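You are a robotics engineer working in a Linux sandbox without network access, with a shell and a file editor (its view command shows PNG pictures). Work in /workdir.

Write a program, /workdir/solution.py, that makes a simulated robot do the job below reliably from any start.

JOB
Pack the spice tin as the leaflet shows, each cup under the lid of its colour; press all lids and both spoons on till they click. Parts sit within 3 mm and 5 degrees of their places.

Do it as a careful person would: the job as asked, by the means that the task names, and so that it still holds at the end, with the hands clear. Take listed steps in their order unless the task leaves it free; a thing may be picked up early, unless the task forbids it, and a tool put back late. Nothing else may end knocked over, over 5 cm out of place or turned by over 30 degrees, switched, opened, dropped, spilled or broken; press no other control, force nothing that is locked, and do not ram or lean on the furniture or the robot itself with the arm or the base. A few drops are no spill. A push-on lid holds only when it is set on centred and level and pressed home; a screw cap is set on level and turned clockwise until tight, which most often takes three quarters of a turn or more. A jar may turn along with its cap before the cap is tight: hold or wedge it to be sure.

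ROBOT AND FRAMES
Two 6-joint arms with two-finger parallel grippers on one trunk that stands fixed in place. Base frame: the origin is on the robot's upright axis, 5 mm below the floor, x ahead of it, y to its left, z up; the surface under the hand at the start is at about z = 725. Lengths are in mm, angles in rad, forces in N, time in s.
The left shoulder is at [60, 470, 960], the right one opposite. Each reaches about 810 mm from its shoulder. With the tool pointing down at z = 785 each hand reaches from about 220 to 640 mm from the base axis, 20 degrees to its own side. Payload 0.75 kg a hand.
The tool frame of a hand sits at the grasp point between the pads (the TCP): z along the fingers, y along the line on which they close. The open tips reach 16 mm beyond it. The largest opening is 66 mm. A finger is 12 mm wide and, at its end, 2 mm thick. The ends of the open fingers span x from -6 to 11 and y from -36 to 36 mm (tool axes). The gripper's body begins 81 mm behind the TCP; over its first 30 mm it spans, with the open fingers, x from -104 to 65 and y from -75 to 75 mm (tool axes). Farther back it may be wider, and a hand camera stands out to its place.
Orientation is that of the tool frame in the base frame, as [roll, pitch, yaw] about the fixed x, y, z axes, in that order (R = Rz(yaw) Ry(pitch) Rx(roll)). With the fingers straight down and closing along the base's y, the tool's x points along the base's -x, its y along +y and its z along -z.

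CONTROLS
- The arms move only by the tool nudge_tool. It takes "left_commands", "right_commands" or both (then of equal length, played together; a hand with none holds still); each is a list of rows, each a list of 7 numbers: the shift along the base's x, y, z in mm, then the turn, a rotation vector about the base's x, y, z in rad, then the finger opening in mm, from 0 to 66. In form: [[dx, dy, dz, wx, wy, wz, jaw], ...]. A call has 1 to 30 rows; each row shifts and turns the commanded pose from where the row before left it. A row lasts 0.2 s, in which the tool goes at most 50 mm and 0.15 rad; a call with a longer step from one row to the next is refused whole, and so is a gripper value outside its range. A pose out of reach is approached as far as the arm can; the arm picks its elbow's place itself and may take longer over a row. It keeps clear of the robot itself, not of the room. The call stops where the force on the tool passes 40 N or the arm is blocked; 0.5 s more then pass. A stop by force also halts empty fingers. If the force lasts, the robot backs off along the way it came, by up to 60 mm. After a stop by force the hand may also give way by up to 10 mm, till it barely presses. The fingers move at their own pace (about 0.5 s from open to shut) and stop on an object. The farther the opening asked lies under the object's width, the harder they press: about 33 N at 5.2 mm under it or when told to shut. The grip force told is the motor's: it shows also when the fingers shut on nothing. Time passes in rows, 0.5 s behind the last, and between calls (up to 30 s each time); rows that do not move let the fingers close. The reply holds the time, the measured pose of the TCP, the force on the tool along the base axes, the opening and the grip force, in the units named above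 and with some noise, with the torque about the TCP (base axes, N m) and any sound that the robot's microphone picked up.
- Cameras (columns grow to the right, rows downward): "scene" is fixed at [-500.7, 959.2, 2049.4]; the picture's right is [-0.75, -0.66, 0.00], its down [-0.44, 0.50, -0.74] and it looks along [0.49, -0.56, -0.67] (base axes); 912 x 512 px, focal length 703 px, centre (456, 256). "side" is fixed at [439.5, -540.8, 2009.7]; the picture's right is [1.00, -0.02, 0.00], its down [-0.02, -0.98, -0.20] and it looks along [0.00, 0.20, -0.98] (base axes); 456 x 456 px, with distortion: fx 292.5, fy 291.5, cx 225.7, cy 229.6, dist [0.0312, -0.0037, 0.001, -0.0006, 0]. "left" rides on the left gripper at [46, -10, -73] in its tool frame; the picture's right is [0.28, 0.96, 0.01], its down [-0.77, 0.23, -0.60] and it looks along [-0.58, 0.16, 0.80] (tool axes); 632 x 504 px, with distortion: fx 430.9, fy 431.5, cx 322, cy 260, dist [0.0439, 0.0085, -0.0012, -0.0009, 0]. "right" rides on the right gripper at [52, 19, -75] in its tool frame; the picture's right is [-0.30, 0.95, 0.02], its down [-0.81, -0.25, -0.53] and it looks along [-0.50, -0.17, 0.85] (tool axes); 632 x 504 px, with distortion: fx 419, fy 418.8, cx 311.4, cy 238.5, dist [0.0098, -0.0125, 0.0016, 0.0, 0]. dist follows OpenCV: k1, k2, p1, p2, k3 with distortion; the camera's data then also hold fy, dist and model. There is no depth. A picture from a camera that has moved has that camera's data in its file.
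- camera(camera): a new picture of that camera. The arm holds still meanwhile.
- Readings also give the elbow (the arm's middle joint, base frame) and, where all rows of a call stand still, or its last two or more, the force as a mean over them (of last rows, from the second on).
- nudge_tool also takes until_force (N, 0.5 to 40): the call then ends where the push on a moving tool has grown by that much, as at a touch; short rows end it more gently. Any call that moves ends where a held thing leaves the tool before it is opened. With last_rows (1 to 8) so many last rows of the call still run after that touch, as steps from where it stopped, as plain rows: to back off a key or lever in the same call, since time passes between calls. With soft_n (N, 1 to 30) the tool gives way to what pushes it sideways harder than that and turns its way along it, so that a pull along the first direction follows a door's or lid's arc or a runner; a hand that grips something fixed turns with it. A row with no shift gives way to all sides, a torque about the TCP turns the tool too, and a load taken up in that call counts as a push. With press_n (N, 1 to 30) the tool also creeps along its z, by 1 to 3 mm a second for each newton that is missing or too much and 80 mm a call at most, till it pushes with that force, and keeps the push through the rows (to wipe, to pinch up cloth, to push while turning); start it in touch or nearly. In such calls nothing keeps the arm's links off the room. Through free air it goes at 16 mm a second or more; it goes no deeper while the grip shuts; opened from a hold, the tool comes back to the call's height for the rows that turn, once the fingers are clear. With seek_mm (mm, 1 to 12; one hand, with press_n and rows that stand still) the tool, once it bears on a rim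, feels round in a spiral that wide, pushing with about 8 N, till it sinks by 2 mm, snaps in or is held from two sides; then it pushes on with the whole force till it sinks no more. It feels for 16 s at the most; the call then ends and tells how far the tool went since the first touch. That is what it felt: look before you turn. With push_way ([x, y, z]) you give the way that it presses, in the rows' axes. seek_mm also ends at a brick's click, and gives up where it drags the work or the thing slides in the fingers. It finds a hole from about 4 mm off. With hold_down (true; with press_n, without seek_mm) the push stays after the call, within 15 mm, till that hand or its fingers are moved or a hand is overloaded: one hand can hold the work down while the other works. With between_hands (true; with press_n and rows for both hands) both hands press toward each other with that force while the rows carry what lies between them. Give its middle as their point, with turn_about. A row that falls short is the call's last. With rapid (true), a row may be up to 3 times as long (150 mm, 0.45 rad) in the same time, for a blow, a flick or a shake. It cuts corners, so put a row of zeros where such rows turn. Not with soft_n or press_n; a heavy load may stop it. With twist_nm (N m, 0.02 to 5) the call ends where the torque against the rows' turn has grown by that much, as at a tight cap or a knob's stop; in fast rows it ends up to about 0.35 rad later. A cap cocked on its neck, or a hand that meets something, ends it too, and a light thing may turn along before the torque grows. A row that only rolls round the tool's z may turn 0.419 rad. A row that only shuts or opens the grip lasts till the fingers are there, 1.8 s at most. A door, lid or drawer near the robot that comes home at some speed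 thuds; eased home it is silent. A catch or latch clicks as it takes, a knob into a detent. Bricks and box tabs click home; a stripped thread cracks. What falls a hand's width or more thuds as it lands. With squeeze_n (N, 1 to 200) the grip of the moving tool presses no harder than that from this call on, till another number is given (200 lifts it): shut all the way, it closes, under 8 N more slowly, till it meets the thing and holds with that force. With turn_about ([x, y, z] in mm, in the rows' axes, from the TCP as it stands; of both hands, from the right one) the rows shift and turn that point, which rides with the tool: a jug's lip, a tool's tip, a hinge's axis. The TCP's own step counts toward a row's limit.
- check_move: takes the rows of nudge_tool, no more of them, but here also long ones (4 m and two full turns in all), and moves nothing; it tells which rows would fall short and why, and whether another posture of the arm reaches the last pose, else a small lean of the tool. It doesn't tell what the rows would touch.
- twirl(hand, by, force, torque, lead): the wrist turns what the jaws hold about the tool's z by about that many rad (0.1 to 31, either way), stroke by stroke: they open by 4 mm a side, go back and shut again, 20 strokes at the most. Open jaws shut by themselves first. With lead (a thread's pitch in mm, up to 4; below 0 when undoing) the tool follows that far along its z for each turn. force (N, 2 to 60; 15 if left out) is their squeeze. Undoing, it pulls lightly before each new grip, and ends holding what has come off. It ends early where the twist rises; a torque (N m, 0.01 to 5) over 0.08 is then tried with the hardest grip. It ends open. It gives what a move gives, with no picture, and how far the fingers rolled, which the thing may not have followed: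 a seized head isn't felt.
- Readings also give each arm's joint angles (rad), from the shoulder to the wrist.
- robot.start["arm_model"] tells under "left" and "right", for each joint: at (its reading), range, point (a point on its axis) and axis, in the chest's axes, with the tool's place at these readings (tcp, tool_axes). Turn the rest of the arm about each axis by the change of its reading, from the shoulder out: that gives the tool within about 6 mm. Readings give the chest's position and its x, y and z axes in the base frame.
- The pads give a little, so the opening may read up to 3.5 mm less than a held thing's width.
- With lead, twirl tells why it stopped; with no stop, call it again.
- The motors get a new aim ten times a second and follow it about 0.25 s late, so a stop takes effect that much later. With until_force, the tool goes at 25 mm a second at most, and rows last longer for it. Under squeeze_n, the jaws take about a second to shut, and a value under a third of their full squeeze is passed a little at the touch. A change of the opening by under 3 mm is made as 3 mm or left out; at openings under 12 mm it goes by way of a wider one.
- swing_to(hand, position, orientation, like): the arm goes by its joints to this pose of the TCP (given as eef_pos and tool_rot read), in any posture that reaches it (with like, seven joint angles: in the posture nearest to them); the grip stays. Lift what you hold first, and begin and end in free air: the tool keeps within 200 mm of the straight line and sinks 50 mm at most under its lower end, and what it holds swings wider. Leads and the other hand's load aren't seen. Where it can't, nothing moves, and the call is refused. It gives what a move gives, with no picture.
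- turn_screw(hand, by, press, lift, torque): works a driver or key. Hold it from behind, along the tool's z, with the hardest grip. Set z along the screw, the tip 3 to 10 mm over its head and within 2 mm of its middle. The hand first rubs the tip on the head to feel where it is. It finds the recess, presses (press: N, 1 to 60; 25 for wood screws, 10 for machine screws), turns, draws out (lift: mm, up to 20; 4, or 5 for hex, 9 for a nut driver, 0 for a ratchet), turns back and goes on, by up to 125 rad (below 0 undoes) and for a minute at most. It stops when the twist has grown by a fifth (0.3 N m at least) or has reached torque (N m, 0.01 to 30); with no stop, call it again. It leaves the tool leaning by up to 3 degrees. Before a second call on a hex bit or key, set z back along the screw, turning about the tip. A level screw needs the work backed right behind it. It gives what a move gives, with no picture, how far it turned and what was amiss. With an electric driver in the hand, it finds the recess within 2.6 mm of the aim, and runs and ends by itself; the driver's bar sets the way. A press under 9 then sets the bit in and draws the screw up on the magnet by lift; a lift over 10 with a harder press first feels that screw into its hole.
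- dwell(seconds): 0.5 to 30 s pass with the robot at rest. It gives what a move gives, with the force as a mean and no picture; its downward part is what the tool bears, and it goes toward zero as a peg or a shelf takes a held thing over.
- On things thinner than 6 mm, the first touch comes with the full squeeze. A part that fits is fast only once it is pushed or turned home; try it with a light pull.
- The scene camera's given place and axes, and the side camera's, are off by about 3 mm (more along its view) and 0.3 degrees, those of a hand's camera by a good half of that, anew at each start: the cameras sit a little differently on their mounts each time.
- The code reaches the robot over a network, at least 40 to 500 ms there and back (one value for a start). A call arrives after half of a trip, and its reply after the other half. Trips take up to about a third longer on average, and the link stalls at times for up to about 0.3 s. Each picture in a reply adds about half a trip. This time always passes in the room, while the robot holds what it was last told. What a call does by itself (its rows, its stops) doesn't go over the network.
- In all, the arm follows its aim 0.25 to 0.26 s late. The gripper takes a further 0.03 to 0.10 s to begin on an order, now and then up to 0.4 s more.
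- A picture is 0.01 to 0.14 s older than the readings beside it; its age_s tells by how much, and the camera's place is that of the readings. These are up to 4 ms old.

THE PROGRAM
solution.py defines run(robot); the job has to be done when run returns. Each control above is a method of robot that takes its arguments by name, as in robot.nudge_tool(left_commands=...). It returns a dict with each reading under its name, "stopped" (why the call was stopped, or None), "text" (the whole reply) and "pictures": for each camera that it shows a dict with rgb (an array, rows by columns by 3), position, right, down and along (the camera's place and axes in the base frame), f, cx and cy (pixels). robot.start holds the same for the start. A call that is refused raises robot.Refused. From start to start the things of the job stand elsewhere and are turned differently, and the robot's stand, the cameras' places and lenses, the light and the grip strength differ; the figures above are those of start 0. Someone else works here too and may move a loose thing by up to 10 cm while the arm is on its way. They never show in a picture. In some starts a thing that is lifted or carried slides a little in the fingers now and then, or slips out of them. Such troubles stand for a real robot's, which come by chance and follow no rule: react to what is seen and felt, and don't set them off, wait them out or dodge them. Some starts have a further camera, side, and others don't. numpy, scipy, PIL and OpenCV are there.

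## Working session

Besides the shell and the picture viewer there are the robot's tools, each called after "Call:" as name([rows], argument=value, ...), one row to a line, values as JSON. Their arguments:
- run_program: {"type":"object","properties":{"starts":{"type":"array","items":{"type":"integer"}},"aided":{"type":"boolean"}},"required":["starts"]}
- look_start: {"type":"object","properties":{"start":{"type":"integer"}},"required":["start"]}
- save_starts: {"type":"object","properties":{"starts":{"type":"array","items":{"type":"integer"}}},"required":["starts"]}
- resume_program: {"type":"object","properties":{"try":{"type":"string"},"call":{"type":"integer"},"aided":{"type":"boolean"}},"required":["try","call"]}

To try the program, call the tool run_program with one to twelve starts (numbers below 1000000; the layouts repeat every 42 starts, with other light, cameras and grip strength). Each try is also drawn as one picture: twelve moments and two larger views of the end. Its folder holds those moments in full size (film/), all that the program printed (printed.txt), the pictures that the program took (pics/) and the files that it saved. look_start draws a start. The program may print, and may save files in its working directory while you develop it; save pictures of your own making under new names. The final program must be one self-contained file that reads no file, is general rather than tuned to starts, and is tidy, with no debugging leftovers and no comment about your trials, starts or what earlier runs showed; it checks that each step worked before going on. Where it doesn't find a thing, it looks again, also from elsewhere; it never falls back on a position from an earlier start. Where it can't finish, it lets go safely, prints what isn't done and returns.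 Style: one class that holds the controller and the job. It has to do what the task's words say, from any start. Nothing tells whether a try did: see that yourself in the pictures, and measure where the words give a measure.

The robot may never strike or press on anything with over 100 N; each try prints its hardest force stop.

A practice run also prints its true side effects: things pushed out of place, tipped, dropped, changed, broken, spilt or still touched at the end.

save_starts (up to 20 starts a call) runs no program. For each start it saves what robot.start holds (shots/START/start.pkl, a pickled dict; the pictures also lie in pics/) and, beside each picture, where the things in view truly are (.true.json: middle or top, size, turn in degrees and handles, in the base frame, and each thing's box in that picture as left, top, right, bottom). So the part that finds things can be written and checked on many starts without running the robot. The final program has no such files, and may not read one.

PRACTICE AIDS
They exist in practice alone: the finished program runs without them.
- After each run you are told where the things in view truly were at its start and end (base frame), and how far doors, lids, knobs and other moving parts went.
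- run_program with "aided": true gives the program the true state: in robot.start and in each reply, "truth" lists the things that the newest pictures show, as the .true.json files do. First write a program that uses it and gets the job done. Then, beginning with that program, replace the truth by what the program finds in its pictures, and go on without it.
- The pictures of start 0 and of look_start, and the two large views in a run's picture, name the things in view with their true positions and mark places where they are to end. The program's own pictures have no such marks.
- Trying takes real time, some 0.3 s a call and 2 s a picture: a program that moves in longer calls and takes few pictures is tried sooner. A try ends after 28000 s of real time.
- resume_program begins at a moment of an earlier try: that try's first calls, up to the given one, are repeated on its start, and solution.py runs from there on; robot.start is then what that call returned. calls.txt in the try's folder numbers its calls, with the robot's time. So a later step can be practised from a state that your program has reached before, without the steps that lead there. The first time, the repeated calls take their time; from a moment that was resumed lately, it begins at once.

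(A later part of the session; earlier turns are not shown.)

View /workdir/v/a.png

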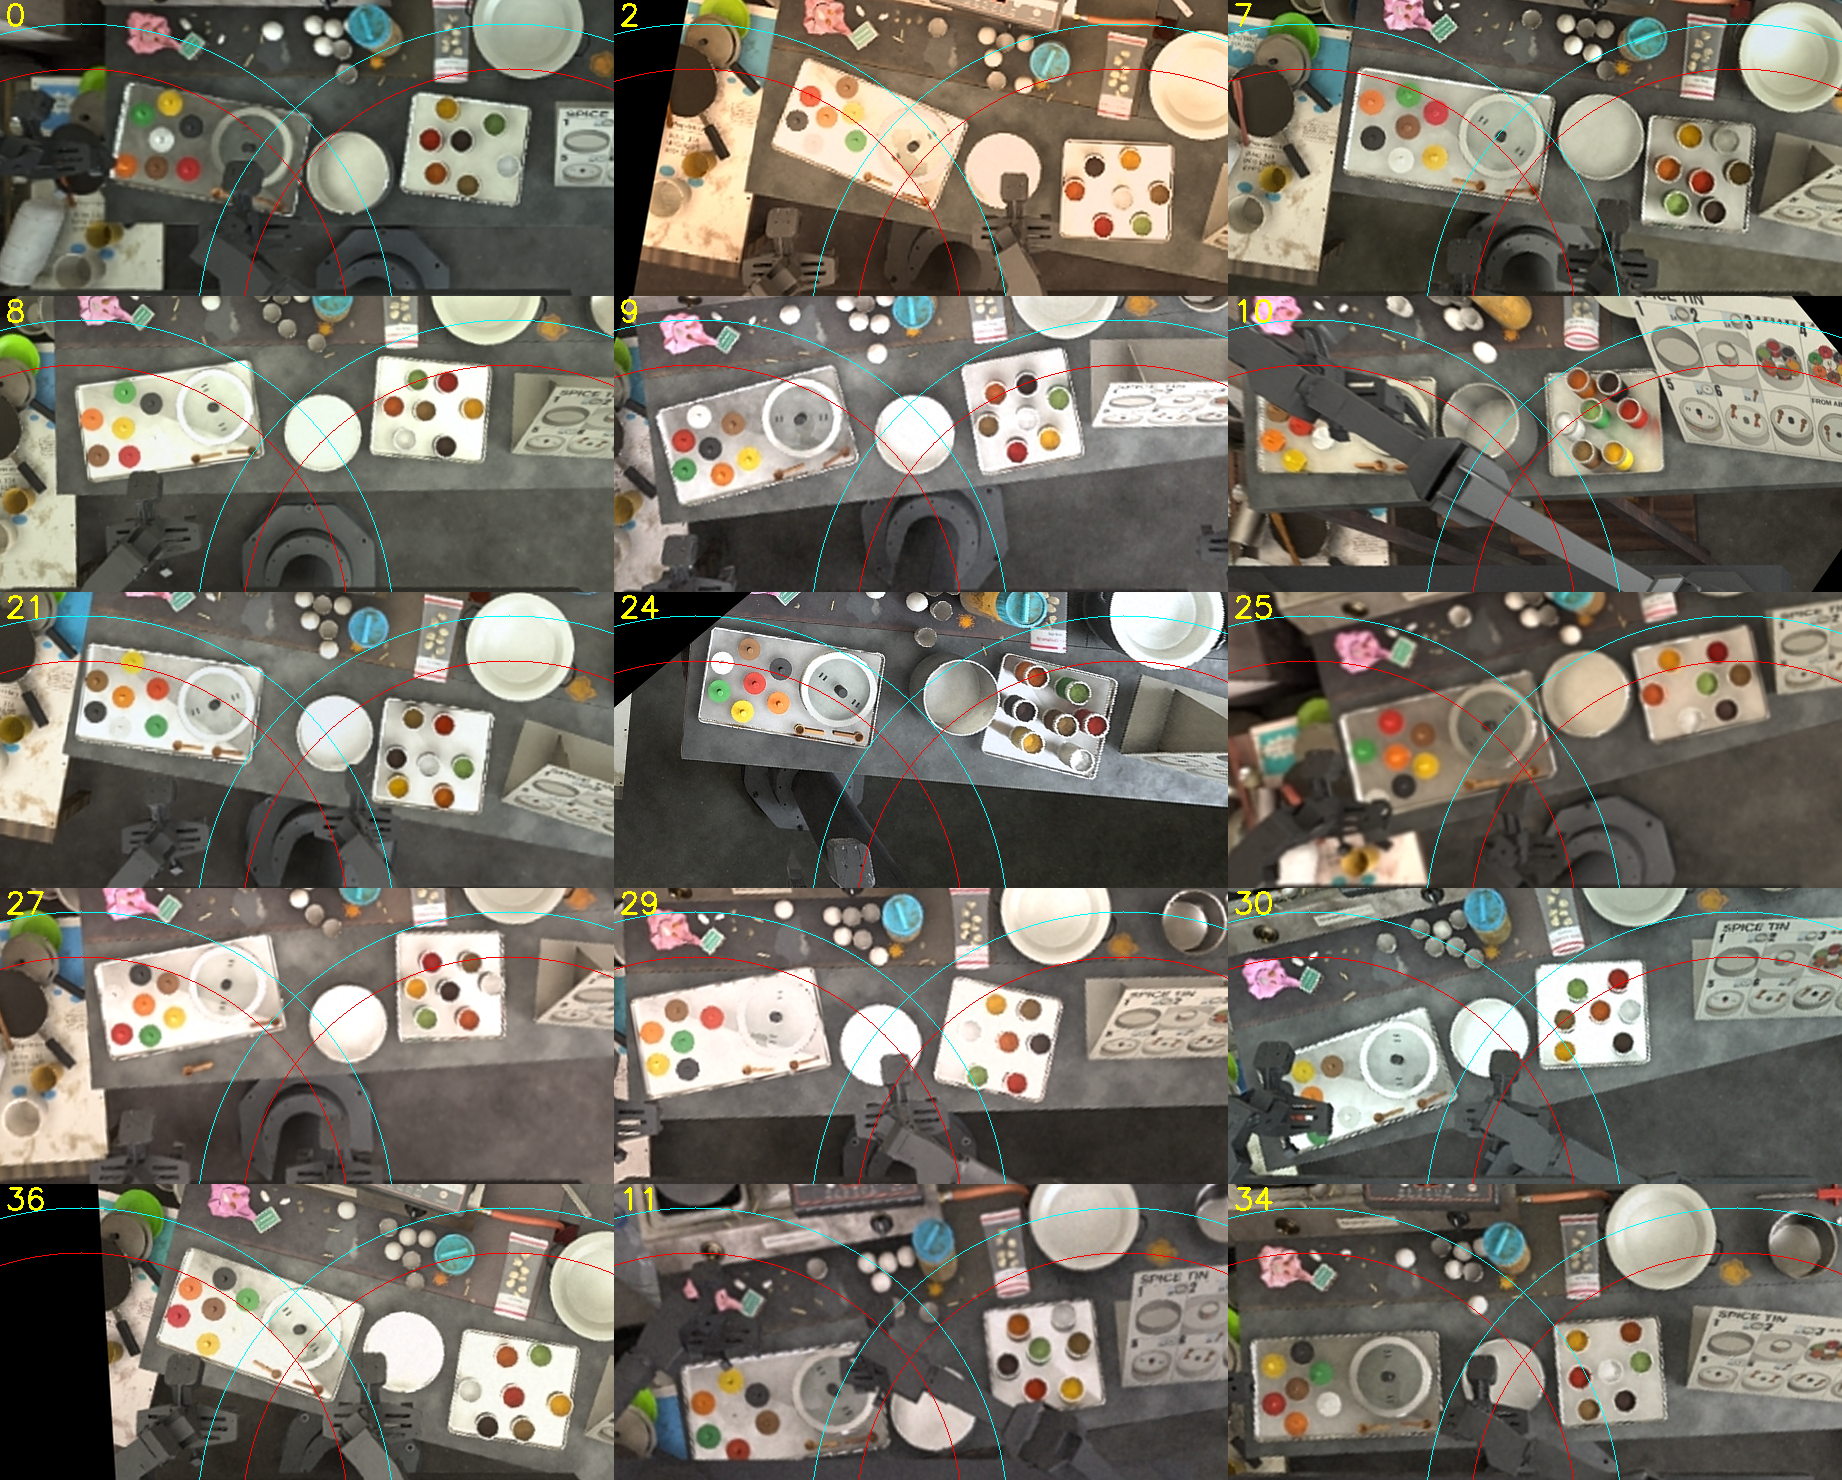

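```bash
cd /workdir && mkdir -p dev && cat > dev/lib0.py <<'E'
import numpy as np, pickle, time, os, cv2
from scipy.spatial.transform import Rotation as Rot
def rv(v): return Rot.from_rotvec(v).as_matrix()
def vr(R): return Rot.from_matrix(R).as_rotvec()
J6=[0,1,3,4,5,6]
class Kin:
    def __init__(s,start,h):
        m=start['arm_model'][h];c=np.array(start['chest position']);A=np.array(start['chest axes'])
        s.q0=np.array(m['at'])[J6];s.P=np.array(m['point'])[J6]+c
        s.A=np.array(m['axis'])[J6];s.A/=np.linalg.norm(s.A,axis=1)[:,None]
        s.p0=np.array(m['tcp'])+c;s.R0=Rot.from_matrix(np.array(m['tool_axes']).T).as_matrix()
        s.rng=np.array(m['range'])[J6]
    def fk(s,q,jac=False):
        R=np.eye(3);t=np.zeros(3);ax=[];pt=[]
        for a,p,d in zip(s.A,s.P,q-s.q0):
            ax.append(R@a);pt.append(R@p+t)
            r=rv(a*d);t=t+R@(p-r@p);R=R@r
        p=R@s.p0+t;R=R@s.R0
        if jac:
            ax=np.array(ax);pt=np.array(pt)
            return p,R,np.vstack([np.cross(ax,p-pt).T,ax.T])
        return p,R
    def ik(s,p,R,q):
        q=q.copy();W=np.array([1,1,1,300,300,300.])
        for i in range(100):
            a,B,J=s.fk(q,True);e=np.r_[p-a,vr(R@B.T)]*W
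            if np.linalg.norm(e)<1e-3: return q
            J=J*W[:,None];d=np.linalg.solve(J.T@J+4*np.eye(6),J.T@e)
            q+=d*min(1,0.3/np.abs(d).max());q[2]=max(q[2],0.3)
        return None
def toolR(head,tilt=0,roll=0):
    return rv([0,0,head])@rv([0,-tilt,0])@np.diag([-1.,1,-1])@rv([0,0,roll])
class Dev:
    def __init__(s,robot):
        s.robot=robot;s.r=robot.start;s.log=[('start',{},{k:v for k,v in robot.start.items()},None)]
        s.K={h:Kin(robot.start,h) for h in ('left','right')}
        s.qc={h:s.K[h].q0.copy() for h in s.K};s.jaw={h:66 for h in s.K}
        s.T={t['name']:t for t in s.r.get('truth',[])}
    def call(s,name,**k):
        q=getattr(s.robot,name)(**k)
        s.log.append((name,k,q,{h:v.copy() for h,v in s.qc.items()}))
        if 'left_eef_pos' in q: s.r=q
        if q.get('stopped'): print('STOP',len(s.log),q['stopped'])
        if 'sound' in q['text']: print('SOUND',len(s.log),[l for l in q['text'].split('\n') if 'sound' in l])
        if q.get('truth'): s.T.update({t['name']:t for t in q['truth']})
        return q
    def pose(s,h): return np.array(s.r[h+'_eef_pos']),Rot.from_euler('xyz',s.r[h+'_tool_rot']).as_matrix()
    def q(s,h): return np.array(s.r[h+'_joint angles'])[J6]
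    def path(s,h,qs,**k):
        rows=[];p,R=s.K[h].fk(s.qc[h])
        for q in qs:
            a,B=s.K[h].fk(q);rows.append([*(a-p),*vr(B@R.T),s.jaw[h]]);p,R=a,B
        for i in range(0,len(rows),30):
            s.qc[h]=qs[min(len(qs),i+30)-1].copy()
            out=s.call('nudge_tool',**{h+'_commands':[[float(x) for x in r] for r in rows[i:i+30]]},**k)
        return out
    def go(s,h,p,R,step=30,hold=1,**k):
        a,B=s.K[h].fk(s.qc[h]);p=np.array(p,float);w=vr(R@B.T)
        n=int(max(1,np.ceil(np.linalg.norm(p-a)/step),np.ceil(np.linalg.norm(w)/0.12)))
        qs=[];q=s.qc[h]
        for i in range(1,n+1):
            q=s.K[h].ik(a+(p-a)*i/n,rv(w*i/n)@B,q)
            if q is None or (q<s.K[h].rng[:,0]).any() or (q>s.K[h].rng[:,1]).any(): print('no ik',h,p);return None
            qs.append(q)
        return s.path(h,qs+[q]*hold,**k)
    def cam(s,c): return s.call('camera',camera=c)['pictures'][c]
    def save(s): pickle.dump(s.log,open('log.pkl','wb'))
E
cat dev/lib0.py > solution.py; cat >> solution.py <<'E'
def run(robot):
    d=Dev(robot);h='right'
    try:
        for p,t in (([400,-300,860],0),([520,-40,860],0.45)):
            d.go(h,p,toolR(np.arctan2(p[1]+470,p[0]-60),t))
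            q0=d.qc[h].copy()
            seq=np.r_[np.arange(1,9),np.arange(7,-9,-1),np.arange(-7,1)]
            for j in range(6):
                for k in seq:
                    q=q0.copy();q[j]+=k*(0.003 if j<3 else 0.005);d.path(h,[q,q])
            rng=np.random.default_rng(0)
            for k in range(40):
                q=q0+rng.normal(size=6)*0.012;d.path(h,[(q+d.qc[h])/2,q,q])
                if k%8==0: d.call('dwell',seconds=2)
    finally: d.save()
E
```

```text
(no output)
```

Call:
run_program(starts=[0], aided=true)

```text
start 0: the program ran to its end; ended at 492 s after 476 calls; force stops 0; side effects: none; picture: runs/005_start0/film.png
truly, at the start (base frame, mm): round spice tin middle [425.0, -130.0, 754.0], turned 1.0 degrees; salt cup middle [438.0, -470.0, 747.0], turned -66.0 degrees; turmeric cup middle [562.0, -338.0, 747.0], turned -172.0 degrees; mustard cup middle [493.0, -369.0, 747.0], turned -179.0 degrees; chilli cup middle [495.0, -303.0, 747.0], turned 42.0 degrees; cardamom cup middle [529.0, -441.0, 747.0], turned 22.0 degrees; masala cup middle [423.0, -315.0, 747.0], turned -122.0 degrees; cumin cup middle [397.0, -383.0, 747.0], turned 148.0 degrees; white cup lid middle [498.0, 296.0, 739.0], turned 113.0 degrees; yellow cup lid middle [579.0, 277.0, 739.0], turned -145.0 degrees; black cup lid middle [527.0, 230.0, 739.0], turned -134.0 degrees; red cup lid middle [433.0, 237.0, 739.0], turned 148.0 degrees; green cup lid middle [554.0, 338.0, 739.0], turned -153.0 degrees; orange cup lid middle [441.0, 376.0, 739.0], turned -38.0 degrees; brown cup lid middle [437.0, 307.0, 739.0], turned 89.0 degrees; glass tin lid middle [479.0, 94.0, 747.0], turned -168.0 degrees
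truly, at the end (base frame, mm): round spice tin middle [425.0, -130.0, 754.0], turned 1.0 degrees; salt cup middle [438.0, -470.0, 747.0], turned -66.0 degrees; turmeric cup middle [562.0, -338.0, 747.0], turned -172.0 degrees; mustard cup middle [493.0, -369.0, 747.0], turned -179.0 degrees; chilli cup middle [495.0, -303.0, 747.0], turned 42.0 degrees; cardamom cup middle [529.0, -441.0, 747.0], turned 22.0 degrees; masala cup middle [423.0, -315.0, 747.0], turned -122.0 degrees; cumin cup middle [397.0, -383.0, 747.0], turned 148.0 degrees; white cup lid middle [498.0, 296.0, 739.0], turned 113.0 degrees; yellow cup lid middle [579.0, 277.0, 739.0], turned -145.0 degrees; black cup lid middle [527.0, 230.0, 739.0], turned -134.0 degrees; red cup lid middle [433.0, 237.0, 739.0], turned 148.0 degrees; green cup lid middle [554.0, 338.0, 739.0], turned -153.0 degrees; orange cup lid middle [441.0, 376.0, 739.0], turned -38.0 degrees; brown cup lid middle [437.0, 307.0, 739.0], turned 89.0 degrees; glass tin lid middle [479.0, 94.0, 747.0], turned -168.0 degrees
```

```bash
cd /workdir; python3 -c "import matplotlib" ; python3 --version; which gcc g++ ; cat > dev/plot.py <<'E'
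import numpy as np,cv2
COL=[(200,0,0),(0,0,220),(0,150,0),(200,0,200),(0,150,200),(0,0,0),(200,150,0)]
def panel(series,title='',w=300,h=220,line=True):
    im=np.full((h,w,3),255,np.uint8)
    X=np.concatenate([np.asarray(s[0],float) for s in series]);Y=np.concatenate([np.asarray(s[1],float) for s in series])
    x0,x1,y0,y1=np.nanmin(X),np.nanmax(X)+1e-9,np.nanmin(Y),np.nanmax(Y)+1e-9
    f=lambda x,y:(int(40+(x-x0)/(x1-x0)*(w-50)),int(h-20-(y-y0)/(y1-y0)*(h-40)))
    cv2.rectangle(im,f(x0,y0),f(x1,y1),(180,180,180))
    if y0<0<y1: cv2.line(im,f(x0,0),f(x1,0),(200,200,200))
    if x0<0<x1: cv2.line(im,f(0,y0),f(0,y1),(200,200,200))
    for s,c in zip(series,COL*9):
        P=[f(x,y) for x,y in zip(*s) if np.isfinite(y)]
        for p in P: cv2.circle(im,p,2 if len(P)<300 else 1,c,-1)
        if line: cv2.polylines(im,[np.array(P)],False,c)
    for t,p in (('%.3g'%y1,(0,25)),('%.3g'%y0,(0,h-20)),('%.3g'%x0,(35,h-5)),('%.3g'%x1,(w-45,h-5)),(title,(50,12))): cv2.putText(im,t,p,0,0.38,(0,0,0),1,cv2.LINE_AA)
    return im
def grid(ims,cols,fn='/workdir/v/a.png',rgb=False):
    h=max(m.shape[0] for m in ims);w=max(m.shape[1] for m in ims)
    ims=[cv2.copyMakeBorder(m,0,h-m.shape[0],0,w-m.shape[1],cv2.BORDER_CONSTANT) for m in ims]
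    ims=list(ims)+[ims[0]*0]*(-len(ims)%cols)
    g=np.vstack([np.hstack(ims[i:i+cols]) for i in range(0,len(ims),cols)])
    cv2.imwrite(fn,g[...,::-1] if rgb else g)
E
cat > v/t.py <<'E'
import sys;sys.path.insert(0,'/workdir/dev')
from lib0 import *;from plot import *
np.set_printoptions(precision=2,suppress=True,linewidth=200)
L=pickle.load(open('runs/005_start0/log.pkl','rb'));K=Kin(L[0][2],'right')
D=[];
for n,k,r,qc in L[1:]:
    q=np.array(r['right_joint angles'])[J6];p,R,J=K.fk(q,True)
    tau=J.T@np.r_[np.array(r['right_ft_force'])/1000,r['right_moment']]
    D.append((len(k.get('right_commands',[])),qc['right'],q,tau,p-r['right_eef_pos']))
print(np.abs([d[4] for d in D]).max(0),np.std([d[4] for d in D],0))
S=[d for d in D if d[0]==2];ims=[]
for b in range(2):
  for t in range(2):
    for j in range(6):
        s=S[b*192+j*32:][:32];c0=s[-1][1][j]
        if t==0: ims.append(panel([([1e3*(d[1][j]-c0) for d in s],[1e3*(d[2][j]-c0) for d in s])],f'pose{b} j{j} q vs cmd'))
        else:
            s=S[b*192:][:192];ims.append(panel([([1e3*(d[1][j]-d[2][j]) for d in s],[d[3][j] for d in s])],'tau vs err',line=False))
for j in range(6):
    x=[];y=[]
    for a,d in zip(D,D[1:]):
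        if d[0]==3: x.append(1e3*(d[1][j]-a[2][j]));y.append(1e3*(d[2][j]-a[2][j]))
    ims.append(panel([(x[:40],y[:40]),(x[40:],y[40:])],'move vs cmd-qprev',line=False))
for a,d in zip(D,D[1:]):
    if d[0]==0: print('dwell',1e3*(d[2]-a[2]),1e3*(d[1]-d[2]))
grid(ims,6)
E
python3 v/t.py
```

```text
Python 3.13.15
[0.81 1.07 1.03] [0.27 0.35 0.3 ]
dwell [0. 0. 0. 0. 0. 0.] [ 11.41  10.72  -7.69 -21.72 -10.06  27.87]
dwell [0. 0. 0. 0. 0. 0.] [ 16.52  26.08  -7.08 -26.47 -11.69  24.41]
dwell [0. 0. 0. 0. 0. 0.] [  9.83  -3.72  -6.47 -18.79 -14.6   20.4 ]
dwell [0. 0. 0. 0. 0. 0.] [ 13.73   1.   -19.19 -24.28 -14.28  26.49]
dwell [0. 0. 0. 0. 0. 0.] [ 17.94   4.69 -14.77 -22.26  -6.03  29.5 ]
dwell [0. 0. 0. 0. 0. 0.] [  8.36  -3.42 -10.41 -28.81  -5.21  26.82]
dwell [0. 0. 0. 0. 0. 0.] [ 10.47  13.95 -15.81 -31.57  -0.83  21.36]
dwell [0. 0. 0. 0. 0. 0.] [ 11.78 -22.86 -10.19 -32.89  -6.75  25.36]
dwell [0. 0. 0. 0. 0. 0.] [ 10.68 -18.14 -23.92 -32.38  -4.42  26.44]
dwell [0. 0. 0. 0. 0. 0.] [  7.89 -12.44 -19.49 -27.35  -0.17  25.45]Traceback (most recent call last):
  File "<string>", line 1, in <module>
    import matplotlib
ModuleNotFoundError: No module named 'matplotlib'
which: no gcc in (/usr/local/sbin:/usr/local/bin:/usr/sbin:/usr/bin:/sbin:/bin)
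which: no g++ in (/usr/local/sbin:/usr/local/bin:/usr/sbin:/usr/bin:/sbin:/bin)
```

View /workdir/v/a.png

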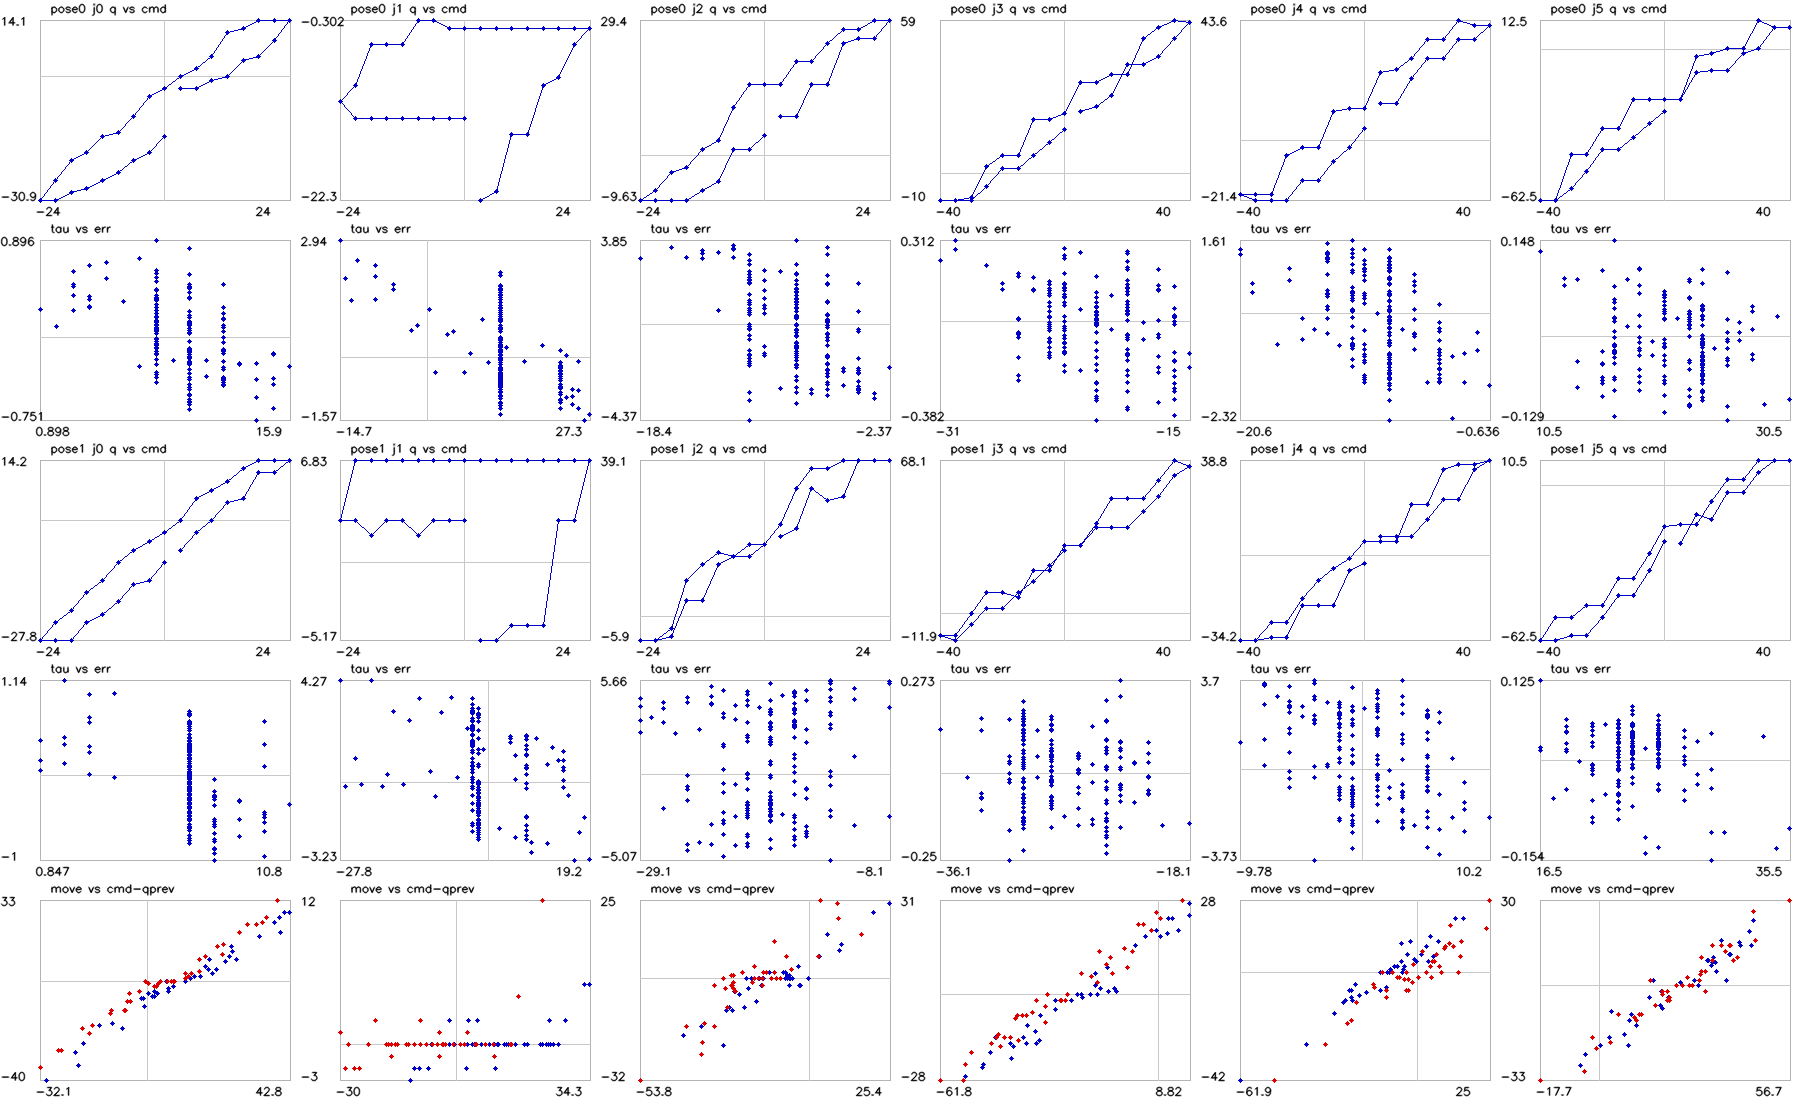

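```bash
cd /workdir && cat > v/t.py <<'E'
import sys;sys.path.insert(0,'/workdir/dev')
from lib0 import *;from plot import *
np.set_printoptions(precision=1,suppress=True,linewidth=200,floatmode='fixed')
L=pickle.load(open('runs/005_start0/log.pkl','rb'));K=Kin(L[0][2],'right')
D=[];
for i,(n,k,r,qc) in enumerate(L[1:]):
    q=np.array(r['right_joint angles'])[J6];p,R,J=K.fk(q,True)
    tau=J.T@np.r_[np.array(r['right_ft_force'])/1000,r['right_moment']]
    pc,Rc=K.fk(qc['right'])
    D.append(np.r_[qc['right']*1e3,q*1e3,tau,p-pc,1e3*vr(R@Rc.T)])
D=np.array(D);ims=[]
for sl in (slice(0,200),slice(238,438)):
  d=D[sl];x=np.arange(len(d))
  for j in range(6):
    ims.append(panel([(x,d[:,j]-d[0,j]),(x,d[:,6+j]-d[0,j]),(x,-d[:,12+j]*[20,5,5,50,8,100][j])],f'j{j} cmd,q,-tau',w=900,h=220))
ims=[ims[i//2+6*(i%2)] for i in range(12)]
grid(ims,2)
for i in list(range(0,4))+list(range(32,66,2))+list(range(236,242)): print(i,D[i,6:12]-D[i,:6],D[i,12:18],D[i,18:])
E
python3 v/t.py
```

```text
0 [ -2.9 -24.3   8.4  16.0  10.6 -13.5] [ 0.3 -1.9 -2.1  0.1 -0.2 -0.0] [-3.3  0.1  7.2 14.1  1.0  1.5]
1 [ -5.9 -24.3   8.4  16.0   8.6 -13.5] [ 0.3 -1.0 -0.0  0.0  0.5 -0.0] [-2.4 -0.8  7.2 15.0 -0.8 -1.5]
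2 [ -8.9 -24.3   8.4  16.0   8.6 -13.5] [-0.2 -1.2 -0.5 -0.2  0.3 -0.1] [-1.9 -1.8  7.2 15.0 -0.7 -4.5]
3 [ -9.9 -22.3   8.4  16.0   8.6 -15.5] [-0.0 -0.9  0.9 -0.2  1.1 -0.1] [-1.9 -2.2  6.4 14.1  1.1 -3.5]
32 [-14.9 -22.3   8.4  21.0  10.6 -23.5] [-0.1  0.2  1.8 -0.2  0.9 -0.1] [-1.8 -3.3  6.4 17.0  4.4 -3.4]
34 [-14.9 -27.3   8.4  21.0   8.6 -23.5] [-0.2 -1.4 -1.0 -0.2  0.3 -0.1] [-0.9 -2.9  8.3 20.1 -1.8 -3.4]
36 [-13.9 -26.3   8.4  21.0   8.6 -23.5] [-0.2 -1.6 -0.8 -0.2  0.4 -0.0] [-1.1 -2.6  8.0 19.7 -0.9 -2.5]
38 [-11.9 -25.3  10.4  21.0   6.6 -23.5] [-0.4 -0.1  1.5 -0.2  0.7 -0.0] [-1.8 -2.1  7.1 19.3  0.0 -0.7]
40 [-11.9 -25.3  10.4  19.0   6.6 -23.5] [-0.4 -0.8  0.9 -0.2  0.6 -0.0] [-1.7 -2.4  7.1 17.9 -0.6  0.4]
42 [-11.9 -19.3  10.4  21.0   8.6 -23.5] [-0.3  0.3  2.5 -0.3  1.1 -0.0] [-2.7 -2.5  4.9 15.8  7.2 -0.7]
44 [-11.9 -13.3  10.4  24.0  10.6 -23.5] [ 0.1  0.2  1.5 -0.1  0.8 -0.0] [-3.9 -2.5  2.6 14.5 15.5 -2.4]
46 [-11.9  -7.3  10.4  24.0  10.6 -23.5] [ 0.1  0.1 -1.3  0.1 -0.8 -0.0] [-4.4 -2.8  0.3 11.8 20.8 -2.4]
48 [-11.9  -1.3  11.4  24.0   8.6 -23.5] [-0.1 -0.4 -4.4 -0.1 -2.3 -0.0] [-5.0 -3.1 -2.2  9.5 25.3 -2.3]
50 [-11.9   5.7  11.4  24.0   8.6 -23.5] [-0.0  1.7 -0.7 -0.0 -1.5  0.0] [-5.6 -3.4 -4.9  6.4 31.6 -2.3]
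52 [-11.9   8.7  11.4  26.0  11.6 -25.5] [ 0.2  2.3  0.4  0.0 -0.7 -0.0] [-6.5 -3.5 -6.0  5.3 37.6 -1.3]
54 [-11.9  14.7   8.4  21.0  11.6 -22.5] [-0.4  2.9  2.3 -0.1  0.1  0.0] [-5.7 -4.0 -7.6  0.2 38.6 -1.3]
56 [-11.9  13.7   8.4  26.0   8.6 -23.5] [ 0.1  2.0  0.0 -0.0 -0.9 -0.0] [-5.3 -2.9 -7.2  5.6 36.7 -3.1]
58 [-11.9   5.7   8.4  26.0   8.6 -23.5] [-0.4  1.8  0.9 -0.2 -0.3 -0.0] [-4.7 -2.6 -4.2  9.1 29.5 -3.1]
60 [-11.9  -0.3   8.4  26.0   8.6 -23.5] [-0.4  1.2 -0.2 -0.1 -0.9  0.0] [-4.1 -2.3 -1.9 11.8 24.2 -3.2]
62 [ -9.9  -6.3   8.4  26.0   8.6 -22.5] [ 0.1 -0.4 -3.6  0.2 -1.9  0.0] [-4.0 -1.4  0.4 14.4 18.8 -2.3]
64 [ -9.9 -12.3   8.4  23.0  11.6 -22.5] [-0.1 -0.1 -1.0  0.1 -0.7  0.0] [-3.8 -1.8  2.7 13.6 15.1 -0.6]
236 [ -8.2   8.8   7.8  27.7  10.2 -30.6] [ 0.3  1.9 -0.3  0.2 -1.1  0.0] [-5.8 -1.2 -5.2  8.8 34.1  6.6]
237 [ -5.8   8.9  11.6  20.5  19.9 -15.8] [ 0.2  2.8  2.1 -0.0  0.6 -0.0] [-8.6 -3.0 -6.7 -2.8 43.4 -1.6]
238 [ -6.8 -14.2  29.1  23.1  -1.2 -16.5] [ 0.0  0.6  3.6 -0.1  2.8 -0.0] [-3.9 -4.9 -1.8  1.7 20.1  1.1]
239 [ -9.8 -14.2  29.1  24.1  -1.2 -20.5] [-0.5  1.3  4.5 -0.2  3.3 -0.0] [-2.7 -6.1 -1.8  1.2 19.6  1.4]
240 [ -8.8 -14.2  29.1  24.1  -1.2 -20.5] [-0.7  0.6  4.1 -0.2  3.2 -0.0] [-3.1 -5.7 -1.8  1.1 19.6  2.4]
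241 [ -8.8 -14.2  29.1  24.1  -3.2 -18.5] [-0.5 -0.2  2.5 -0.1  2.3  0.0] [-2.8 -5.5 -1.6  3.0 18.7  0.6]
```

View /workdir/v/a.png

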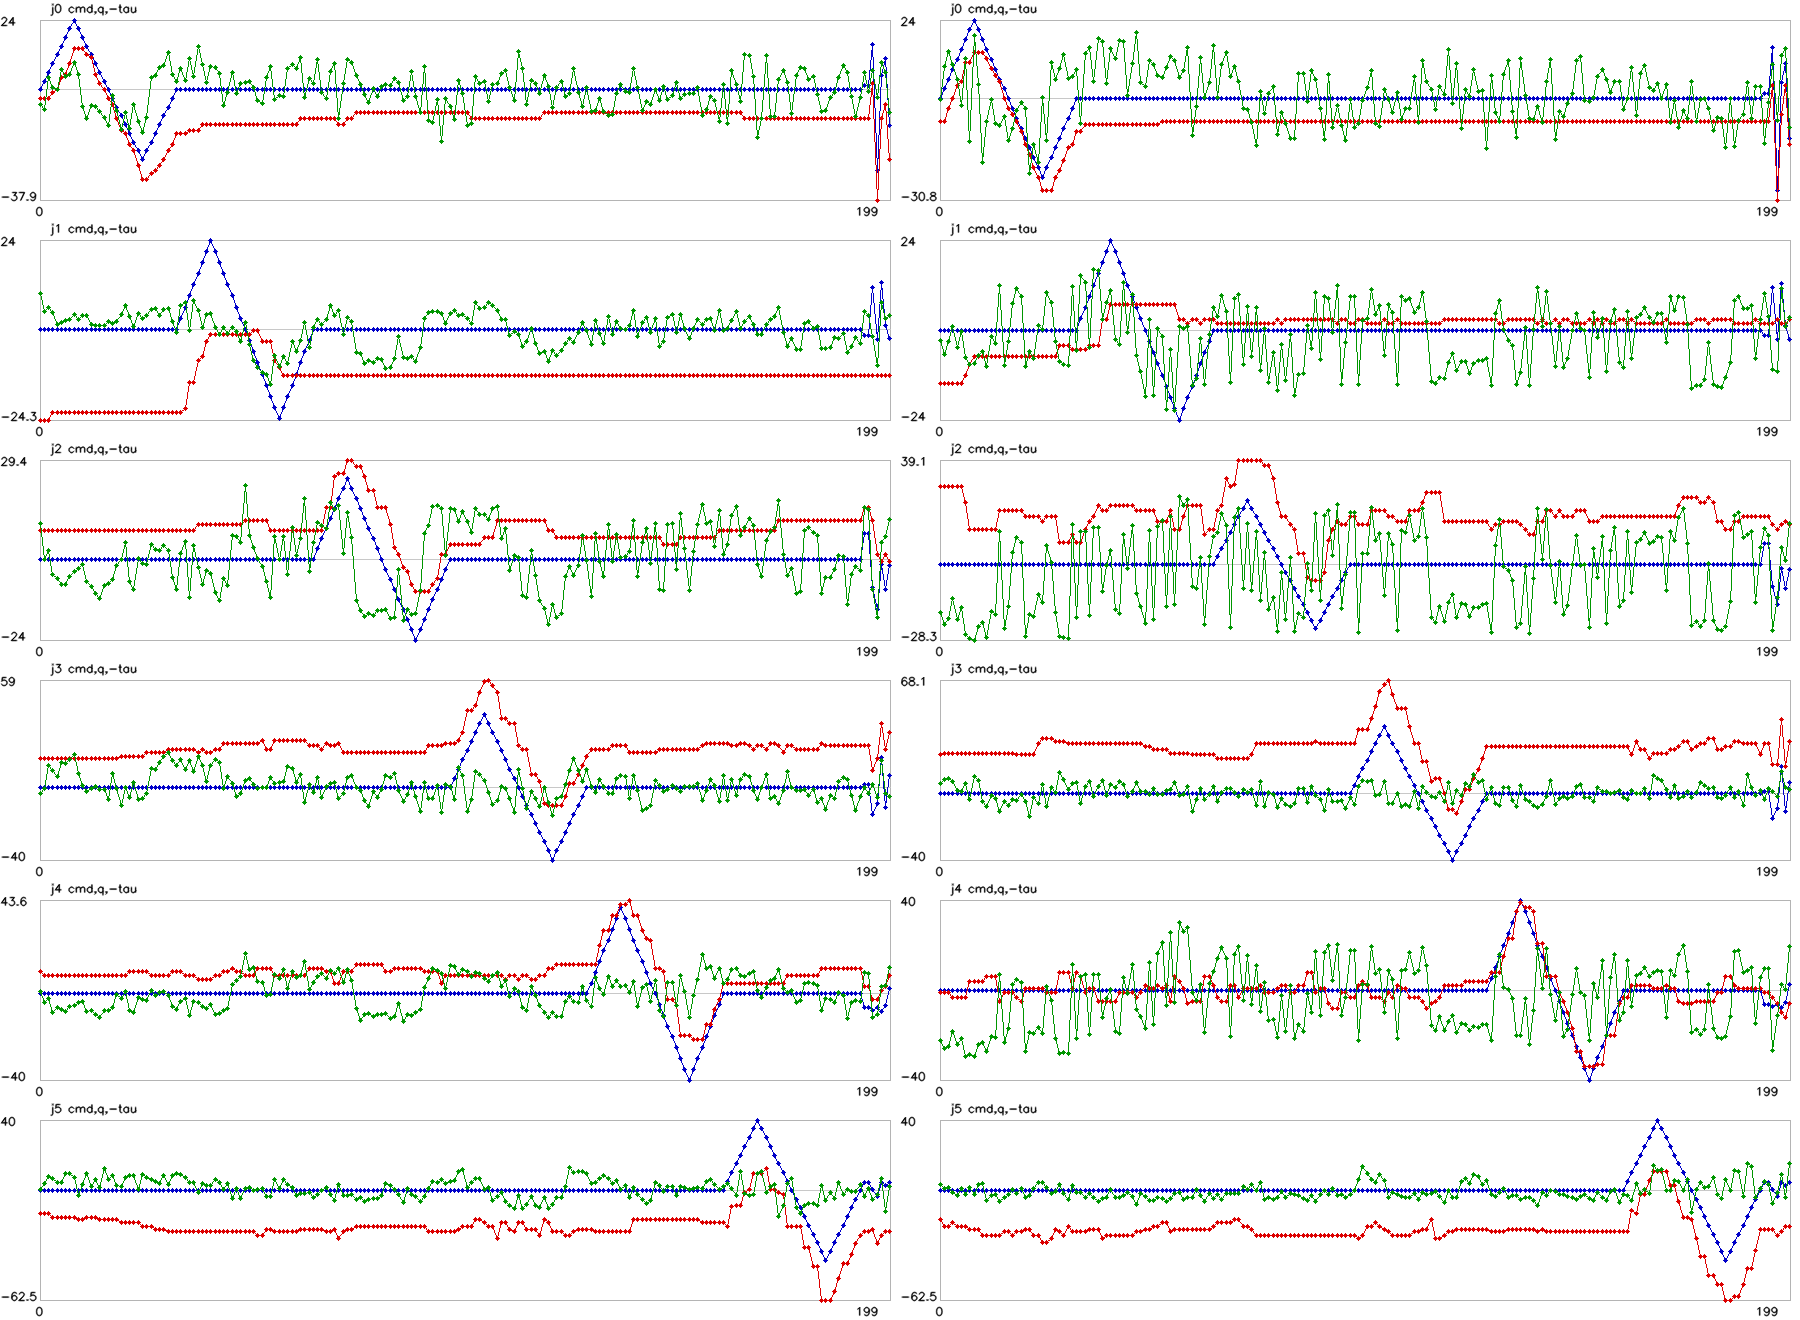

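```bash
cd /workdir && cat dev/lib0.py > solution.py; cat >> solution.py <<'E'
def run(robot):
    d=Dev(robot);rng=np.random.default_rng(1)
    T=dict(d.T)
    try:
        d.go('left',[330,480,1000],toolR(0))
        for h,sg in (('right',-1),('left',1)):
            S=np.array([60,470*sg])
            if h=='right': objs=[t for n,t in T.items() if n.endswith('cup')]+[T['round spice tin']]*5
            else: objs=[t for n,t in T.items() if n.endswith('cup lid')]+[T['glass tin lid']]*4+[T['round spice tin']]*2
            n=0
            while n<70:
                o=objs[rng.integers(len(objs))]
                p=np.array(o['centre'])+[*rng.normal(size=2)*20,0];p[2]=T['round spice tin']['foot_top_z'][0]+rng.uniform(110,260)
                v=p[:2]-S;r=np.linalg.norm(v);head=np.arctan2(v[1],v[0])
                tilt=rng.uniform(-0.25,0.65)
                R=toolR(head+rng.normal()*0.4,tilt,rng.normal()*0.5)
                w=p-200*R[:,2]-[*S,960]
                if np.linalg.norm(w)>595 or p[1]<T['round spice tin']['centre'][1]-290: continue
                if d.go(h,p,R) is None: continue
                d.cam(h);n+=1
                if n%7==0:
                    for k in range(2):
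                        q=d.qc[h]+rng.normal(size=6)*0.012;d.path(h,[q,q]);d.cam(h)
            d.go(h,[330,420*sg,1000],toolR(0))
    finally: d.save()
E
```

```text
(no output)
```

Call:
run_program(starts=[0,5,12], aided=true)

```text
start 0: the program ran to its end; ended at 426 s after 363 calls; force stops 0; side effects: none; picture: runs/006_start0/film.png
truly, at the start (base frame, mm): round spice tin middle [425.0, -130.0, 754.0], turned 1.0 degrees; salt cup middle [438.0, -470.0, 747.0], turned -66.0 degrees; turmeric cup middle [562.0, -338.0, 747.0], turned -172.0 degrees; mustard cup middle [493.0, -369.0, 747.0], turned -179.0 degrees; chilli cup middle [495.0, -303.0, 747.0], turned 42.0 degrees; cardamom cup middle [529.0, -441.0, 747.0], turned 22.0 degrees; masala cup middle [423.0, -315.0, 747.0], turned -122.0 degrees; cumin cup middle [397.0, -383.0, 747.0], turned 148.0 degrees; white cup lid middle [498.0, 296.0, 739.0], turned 113.0 degrees; yellow cup lid middle [579.0, 277.0, 739.0], turned -145.0 degrees; black cup lid middle [527.0, 230.0, 739.0], turned -134.0 degrees; red cup lid middle [433.0, 237.0, 739.0], turned 148.0 degrees; green cup lid middle [554.0, 338.0, 739.0], turned -153.0 degrees; orange cup lid middle [441.0, 376.0, 739.0], turned -38.0 degrees; brown cup lid middle [437.0, 307.0, 739.0], turned 89.0 degrees; glass tin lid middle [479.0, 94.0, 747.0], turned -168.0 degrees
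truly, at the end (base frame, mm): round spice tin middle [503.0, -129.0, 754.0], turned 0.0 degrees; salt cup middle [438.0, -470.0, 747.0], turned -66.0 degrees; turmeric cup middle [562.0, -338.0, 747.0], turned -172.0 degrees; mustard cup middle [493.0, -369.0, 747.0], turned -179.0 degrees; chilli cup middle [495.0, -303.0, 747.0], turned 42.0 degrees; cardamom cup middle [529.0, -441.0, 747.0], turned 22.0 degrees; masala cup middle [423.0, -315.0, 747.0], turned -122.0 degrees; cumin cup middle [397.0, -383.0, 747.0], turned 148.0 degrees; white cup lid middle [498.0, 296.0, 739.0], turned 113.0 degrees; yellow cup lid middle [579.0, 277.0, 739.0], turned -145.0 degrees; black cup lid middle [527.0, 230.0, 739.0], turned -134.0 degrees; red cup lid middle [433.0, 237.0, 739.0], turned 148.0 degrees; green cup lid middle [554.0, 338.0, 739.0], turned -153.0 degrees; orange cup lid middle [441.0, 376.0, 739.0], turned -38.0 degrees; brown cup lid middle [437.0, 307.0, 739.0], turned 89.0 degrees; glass tin lid middle [479.0, 94.0, 747.0], turned -168.0 degrees

start 5: the program ran to its end; ended at 594 s after 363 calls; force stops 0; side effects: none; picture: runs/006_start5/film.png
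truly, at the start (base frame, mm): round spice tin middle [438.0, 24.0, 738.0], turned -93.0 degrees; salt cup middle [473.0, -275.0, 732.0], turned 171.0 degrees; turmeric cup middle [342.0, -227.0, 732.0], turned 164.0 degrees; mustard cup middle [360.0, -310.0, 732.0], turned -41.0 degrees; chilli cup middle [384.0, -162.0, 732.0], turned -48.0 degrees; cardamom cup middle [423.0, -331.0, 732.0], turned 30.0 degrees; masala cup middle [477.0, -168.0, 732.0], turned 102.0 degrees; cumin cup middle [407.0, -243.0, 732.0], turned -4.0 degrees; white cup lid middle [452.0, 446.0, 723.0], turned -55.0 degrees; yellow cup lid middle [439.0, 383.0, 723.0], turned 125.0 degrees; black cup lid middle [317.0, 444.0, 723.0], turned 69.0 degrees; red cup lid middle [448.0, 518.0, 723.0], turned 1.0 degrees; green cup lid middle [395.0, 457.0, 723.0], turned -53.0 degrees; orange cup lid middle [379.0, 396.0, 723.0], turned 176.0 degrees; brown cup lid middle [359.0, 503.0, 723.0], turned 171.0 degrees; glass tin lid middle [438.0, 258.0, 731.0], turned 58.0 degrees
truly, at the end (base frame, mm): round spice tin middle [438.0, 24.0, 738.0], turned -93.0 degrees; salt cup middle [473.0, -275.0, 732.0], turned 171.0 degrees; turmeric cup middle [342.0, -227.0, 732.0], turned 164.0 degrees; mustard cup middle [360.0, -310.0, 732.0], turned -41.0 degrees; chilli cup middle [384.0, -162.0, 732.0], turned -48.0 degrees; cardamom cup middle [423.0, -331.0, 732.0], turned 30.0 degrees; masala cup middle [477.0, -168.0, 732.0], turned 102.0 degrees; cumin cup middle [407.0, -243.0, 732.0], turned -4.0 degrees; white cup lid middle [452.0, 446.0, 723.0], turned -55.0 degrees; yellow cup lid middle [439.0, 383.0, 723.0], turned 125.0 degrees; black cup lid middle [317.0, 444.0, 723.0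], turned 69.0 degrees; red cup lid middle [448.0, 518.0, 723.0], turned 1.0 degrees; green cup lid middle [395.0, 457.0, 723.0], turned -53.0 degrees; orange cup lid middle [379.0, 396.0, 723.0], turned 176.0 degrees; brown cup lid middle [359.0, 503.0, 723.0], turned 171.0 degrees; glass tin lid middle [438.0, 258.0, 731.0], turned 58.0 degrees

start 12: the program ran to its end; ended at 423 s after 363 calls; force stops 0; side effects: none; picture: runs/006_start12/film.png
truly, at the start (base frame, mm): round spice tin middle [523.0, -34.0, 753.0], turned -90.0 degrees; salt cup middle [398.0, -236.0, 745.0], turned -36.0 degrees; turmeric cup middle [475.0, -344.0, 745.0], turned 84.0 degrees; mustard cup middle [493.0, -270.0, 745.0], turned -137.0 degrees; chilli cup middle [550.0, -322.0, 745.0], turned 16.0 degrees; cardamom cup middle [397.0, -328.0, 745.0], turned 65.0 degrees; masala cup middle [562.0, -248.0, 745.0], turned 51.0 degrees; cumin cup middle [474.0, -204.0, 745.0], turned -9.0 degrees; white cup lid middle [584.0, 472.0, 737.0], turned -44.0 degrees; yellow cup lid middle [570.0, 345.0, 737.0], turned 10.0 degrees; black cup lid middle [619.0, 410.0, 737.0], turned -124.0 degrees; red cup lid middle [508.0, 491.0, 737.0], turned -155.0 degrees; green cup lid middle [543.0, 421.0, 737.0], turned -60.0 degrees; orange cup lid middle [498.0, 361.0, 737.0], turned 164.0 degrees; brown cup lid middle [471.0, 425.0, 737.0], turned -48.0 degrees; glass tin lid middle [524.0, 191.0, 745.0], turned -33.0 degrees
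truly, at the end (base frame, mm): round spice tin middle [523.0, -34.0, 753.0], turned -90.0 degrees; salt cup middle [398.0, -236.0, 745.0], turned -36.0 degrees; turmeric cup middle [475.0, -344.0, 745.0], turned 84.0 degrees; mustard cup middle [493.0, -270.0, 745.0], turned -137.0 degrees; chilli cup middle [550.0, -322.0, 745.0], turned 16.0 degrees; cardamom cup middle [397.0, -328.0, 745.0], turned 65.0 degrees; masala cup middle [562.0, -248.0, 745.0], turned 51.0 degrees; cumin cup middle [474.0, -204.0, 745.0], turned -9.0 degrees; white cup lid middle [584.0, 472.0, 737.0], turned -44.0 degrees; yellow cup lid middle [570.0, 345.0, 737.0], turned 10.0 degrees; black cup lid middle [619.0, 410.0, 737.0], turned -124.0 degrees; red cup lid middle [508.0, 491.0, 737.0], turned -155.0 degrees; green cup lid middle [543.0, 421.0, 737.0], turned -60.0 degrees; orange cup lid middle [498.0, 361.0, 737.0], turned 164.0 degrees; brown cup lid middle [471.0, 425.0, 737.0], turned -48.0 degrees; glass tin lid middle [524.0, 191.0, 745.0], turned -33.0 degrees
no ik right [ 563.38306482 -297.6231279   914.55039345]
no ik right [ 463.34735022 -198.25966745  858.20558639]
```

```bash
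cd /workdir; du -sh runs/*; df -h . | tail -1; cat > v/t.py <<'E'
import sys;sys.path.insert(0,'/workdir/dev')
from lib0 import *
L=pickle.load(open('runs/006_start0/log.pkl','rb'))
prev=None
for i,(n,k,r,qc) in enumerate(L):
    t=[x for x in r.get('truth',[]) if x['name']=='round spice tin']
    if t and t[0]['centre']!=prev:
        prev=t[0]['centre'];print(i,n,prev,t[0]['yaw'],[ (L[j][2].get('clock'),L[j][2].get('right_eef_pos'),L[j][2].get('left_eef_pos')) for j in range(max(0,i-2),i+1)])
E
python3 v/t.py; ls runs/006_start0
```

```text
1.9M	runs/003_start4
24M	runs/004_start0
13M	runs/005_start0
244M	runs/006_start0
243M	runs/006_start12
254M	runs/006_start5
/dev/vda        252G  2.4G   79G   3% /
0 start [425.0, -130.0, 754.0] 1.0 [(0.0, [338.0, -108.0, 1046.8], [449.1, 271.3, 965.8])]
48 nudge_tool [487.0, -130.0, 754.0] 0.0 [(57.2, [437.3, -94.2, 949.3], [332.4, 479.5, 1001.3]), (None, None, None), (59.2, [424.7, -133.7, 828.1], [332.4, 479.5, 1001.3])]
49 camera [491.0, -129.0, 754.0] 0.0 [(None, None, None), (59.2, [424.7, -133.7, 828.1], [332.4, 479.5, 1001.3]), (None, None, None)]
50 nudge_tool [503.0, -129.0, 754.0] 0.0 [(59.2, [424.7, -133.7, 828.1], [332.4, 479.5, 1001.3]), (None, None, None), (65.1, [410.2, -355.7, 963.4], [332.4, 479.5, 1001.3])]
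calls.txt
film
film.png
log.pkl
pics
printed.txt
solution.py
```

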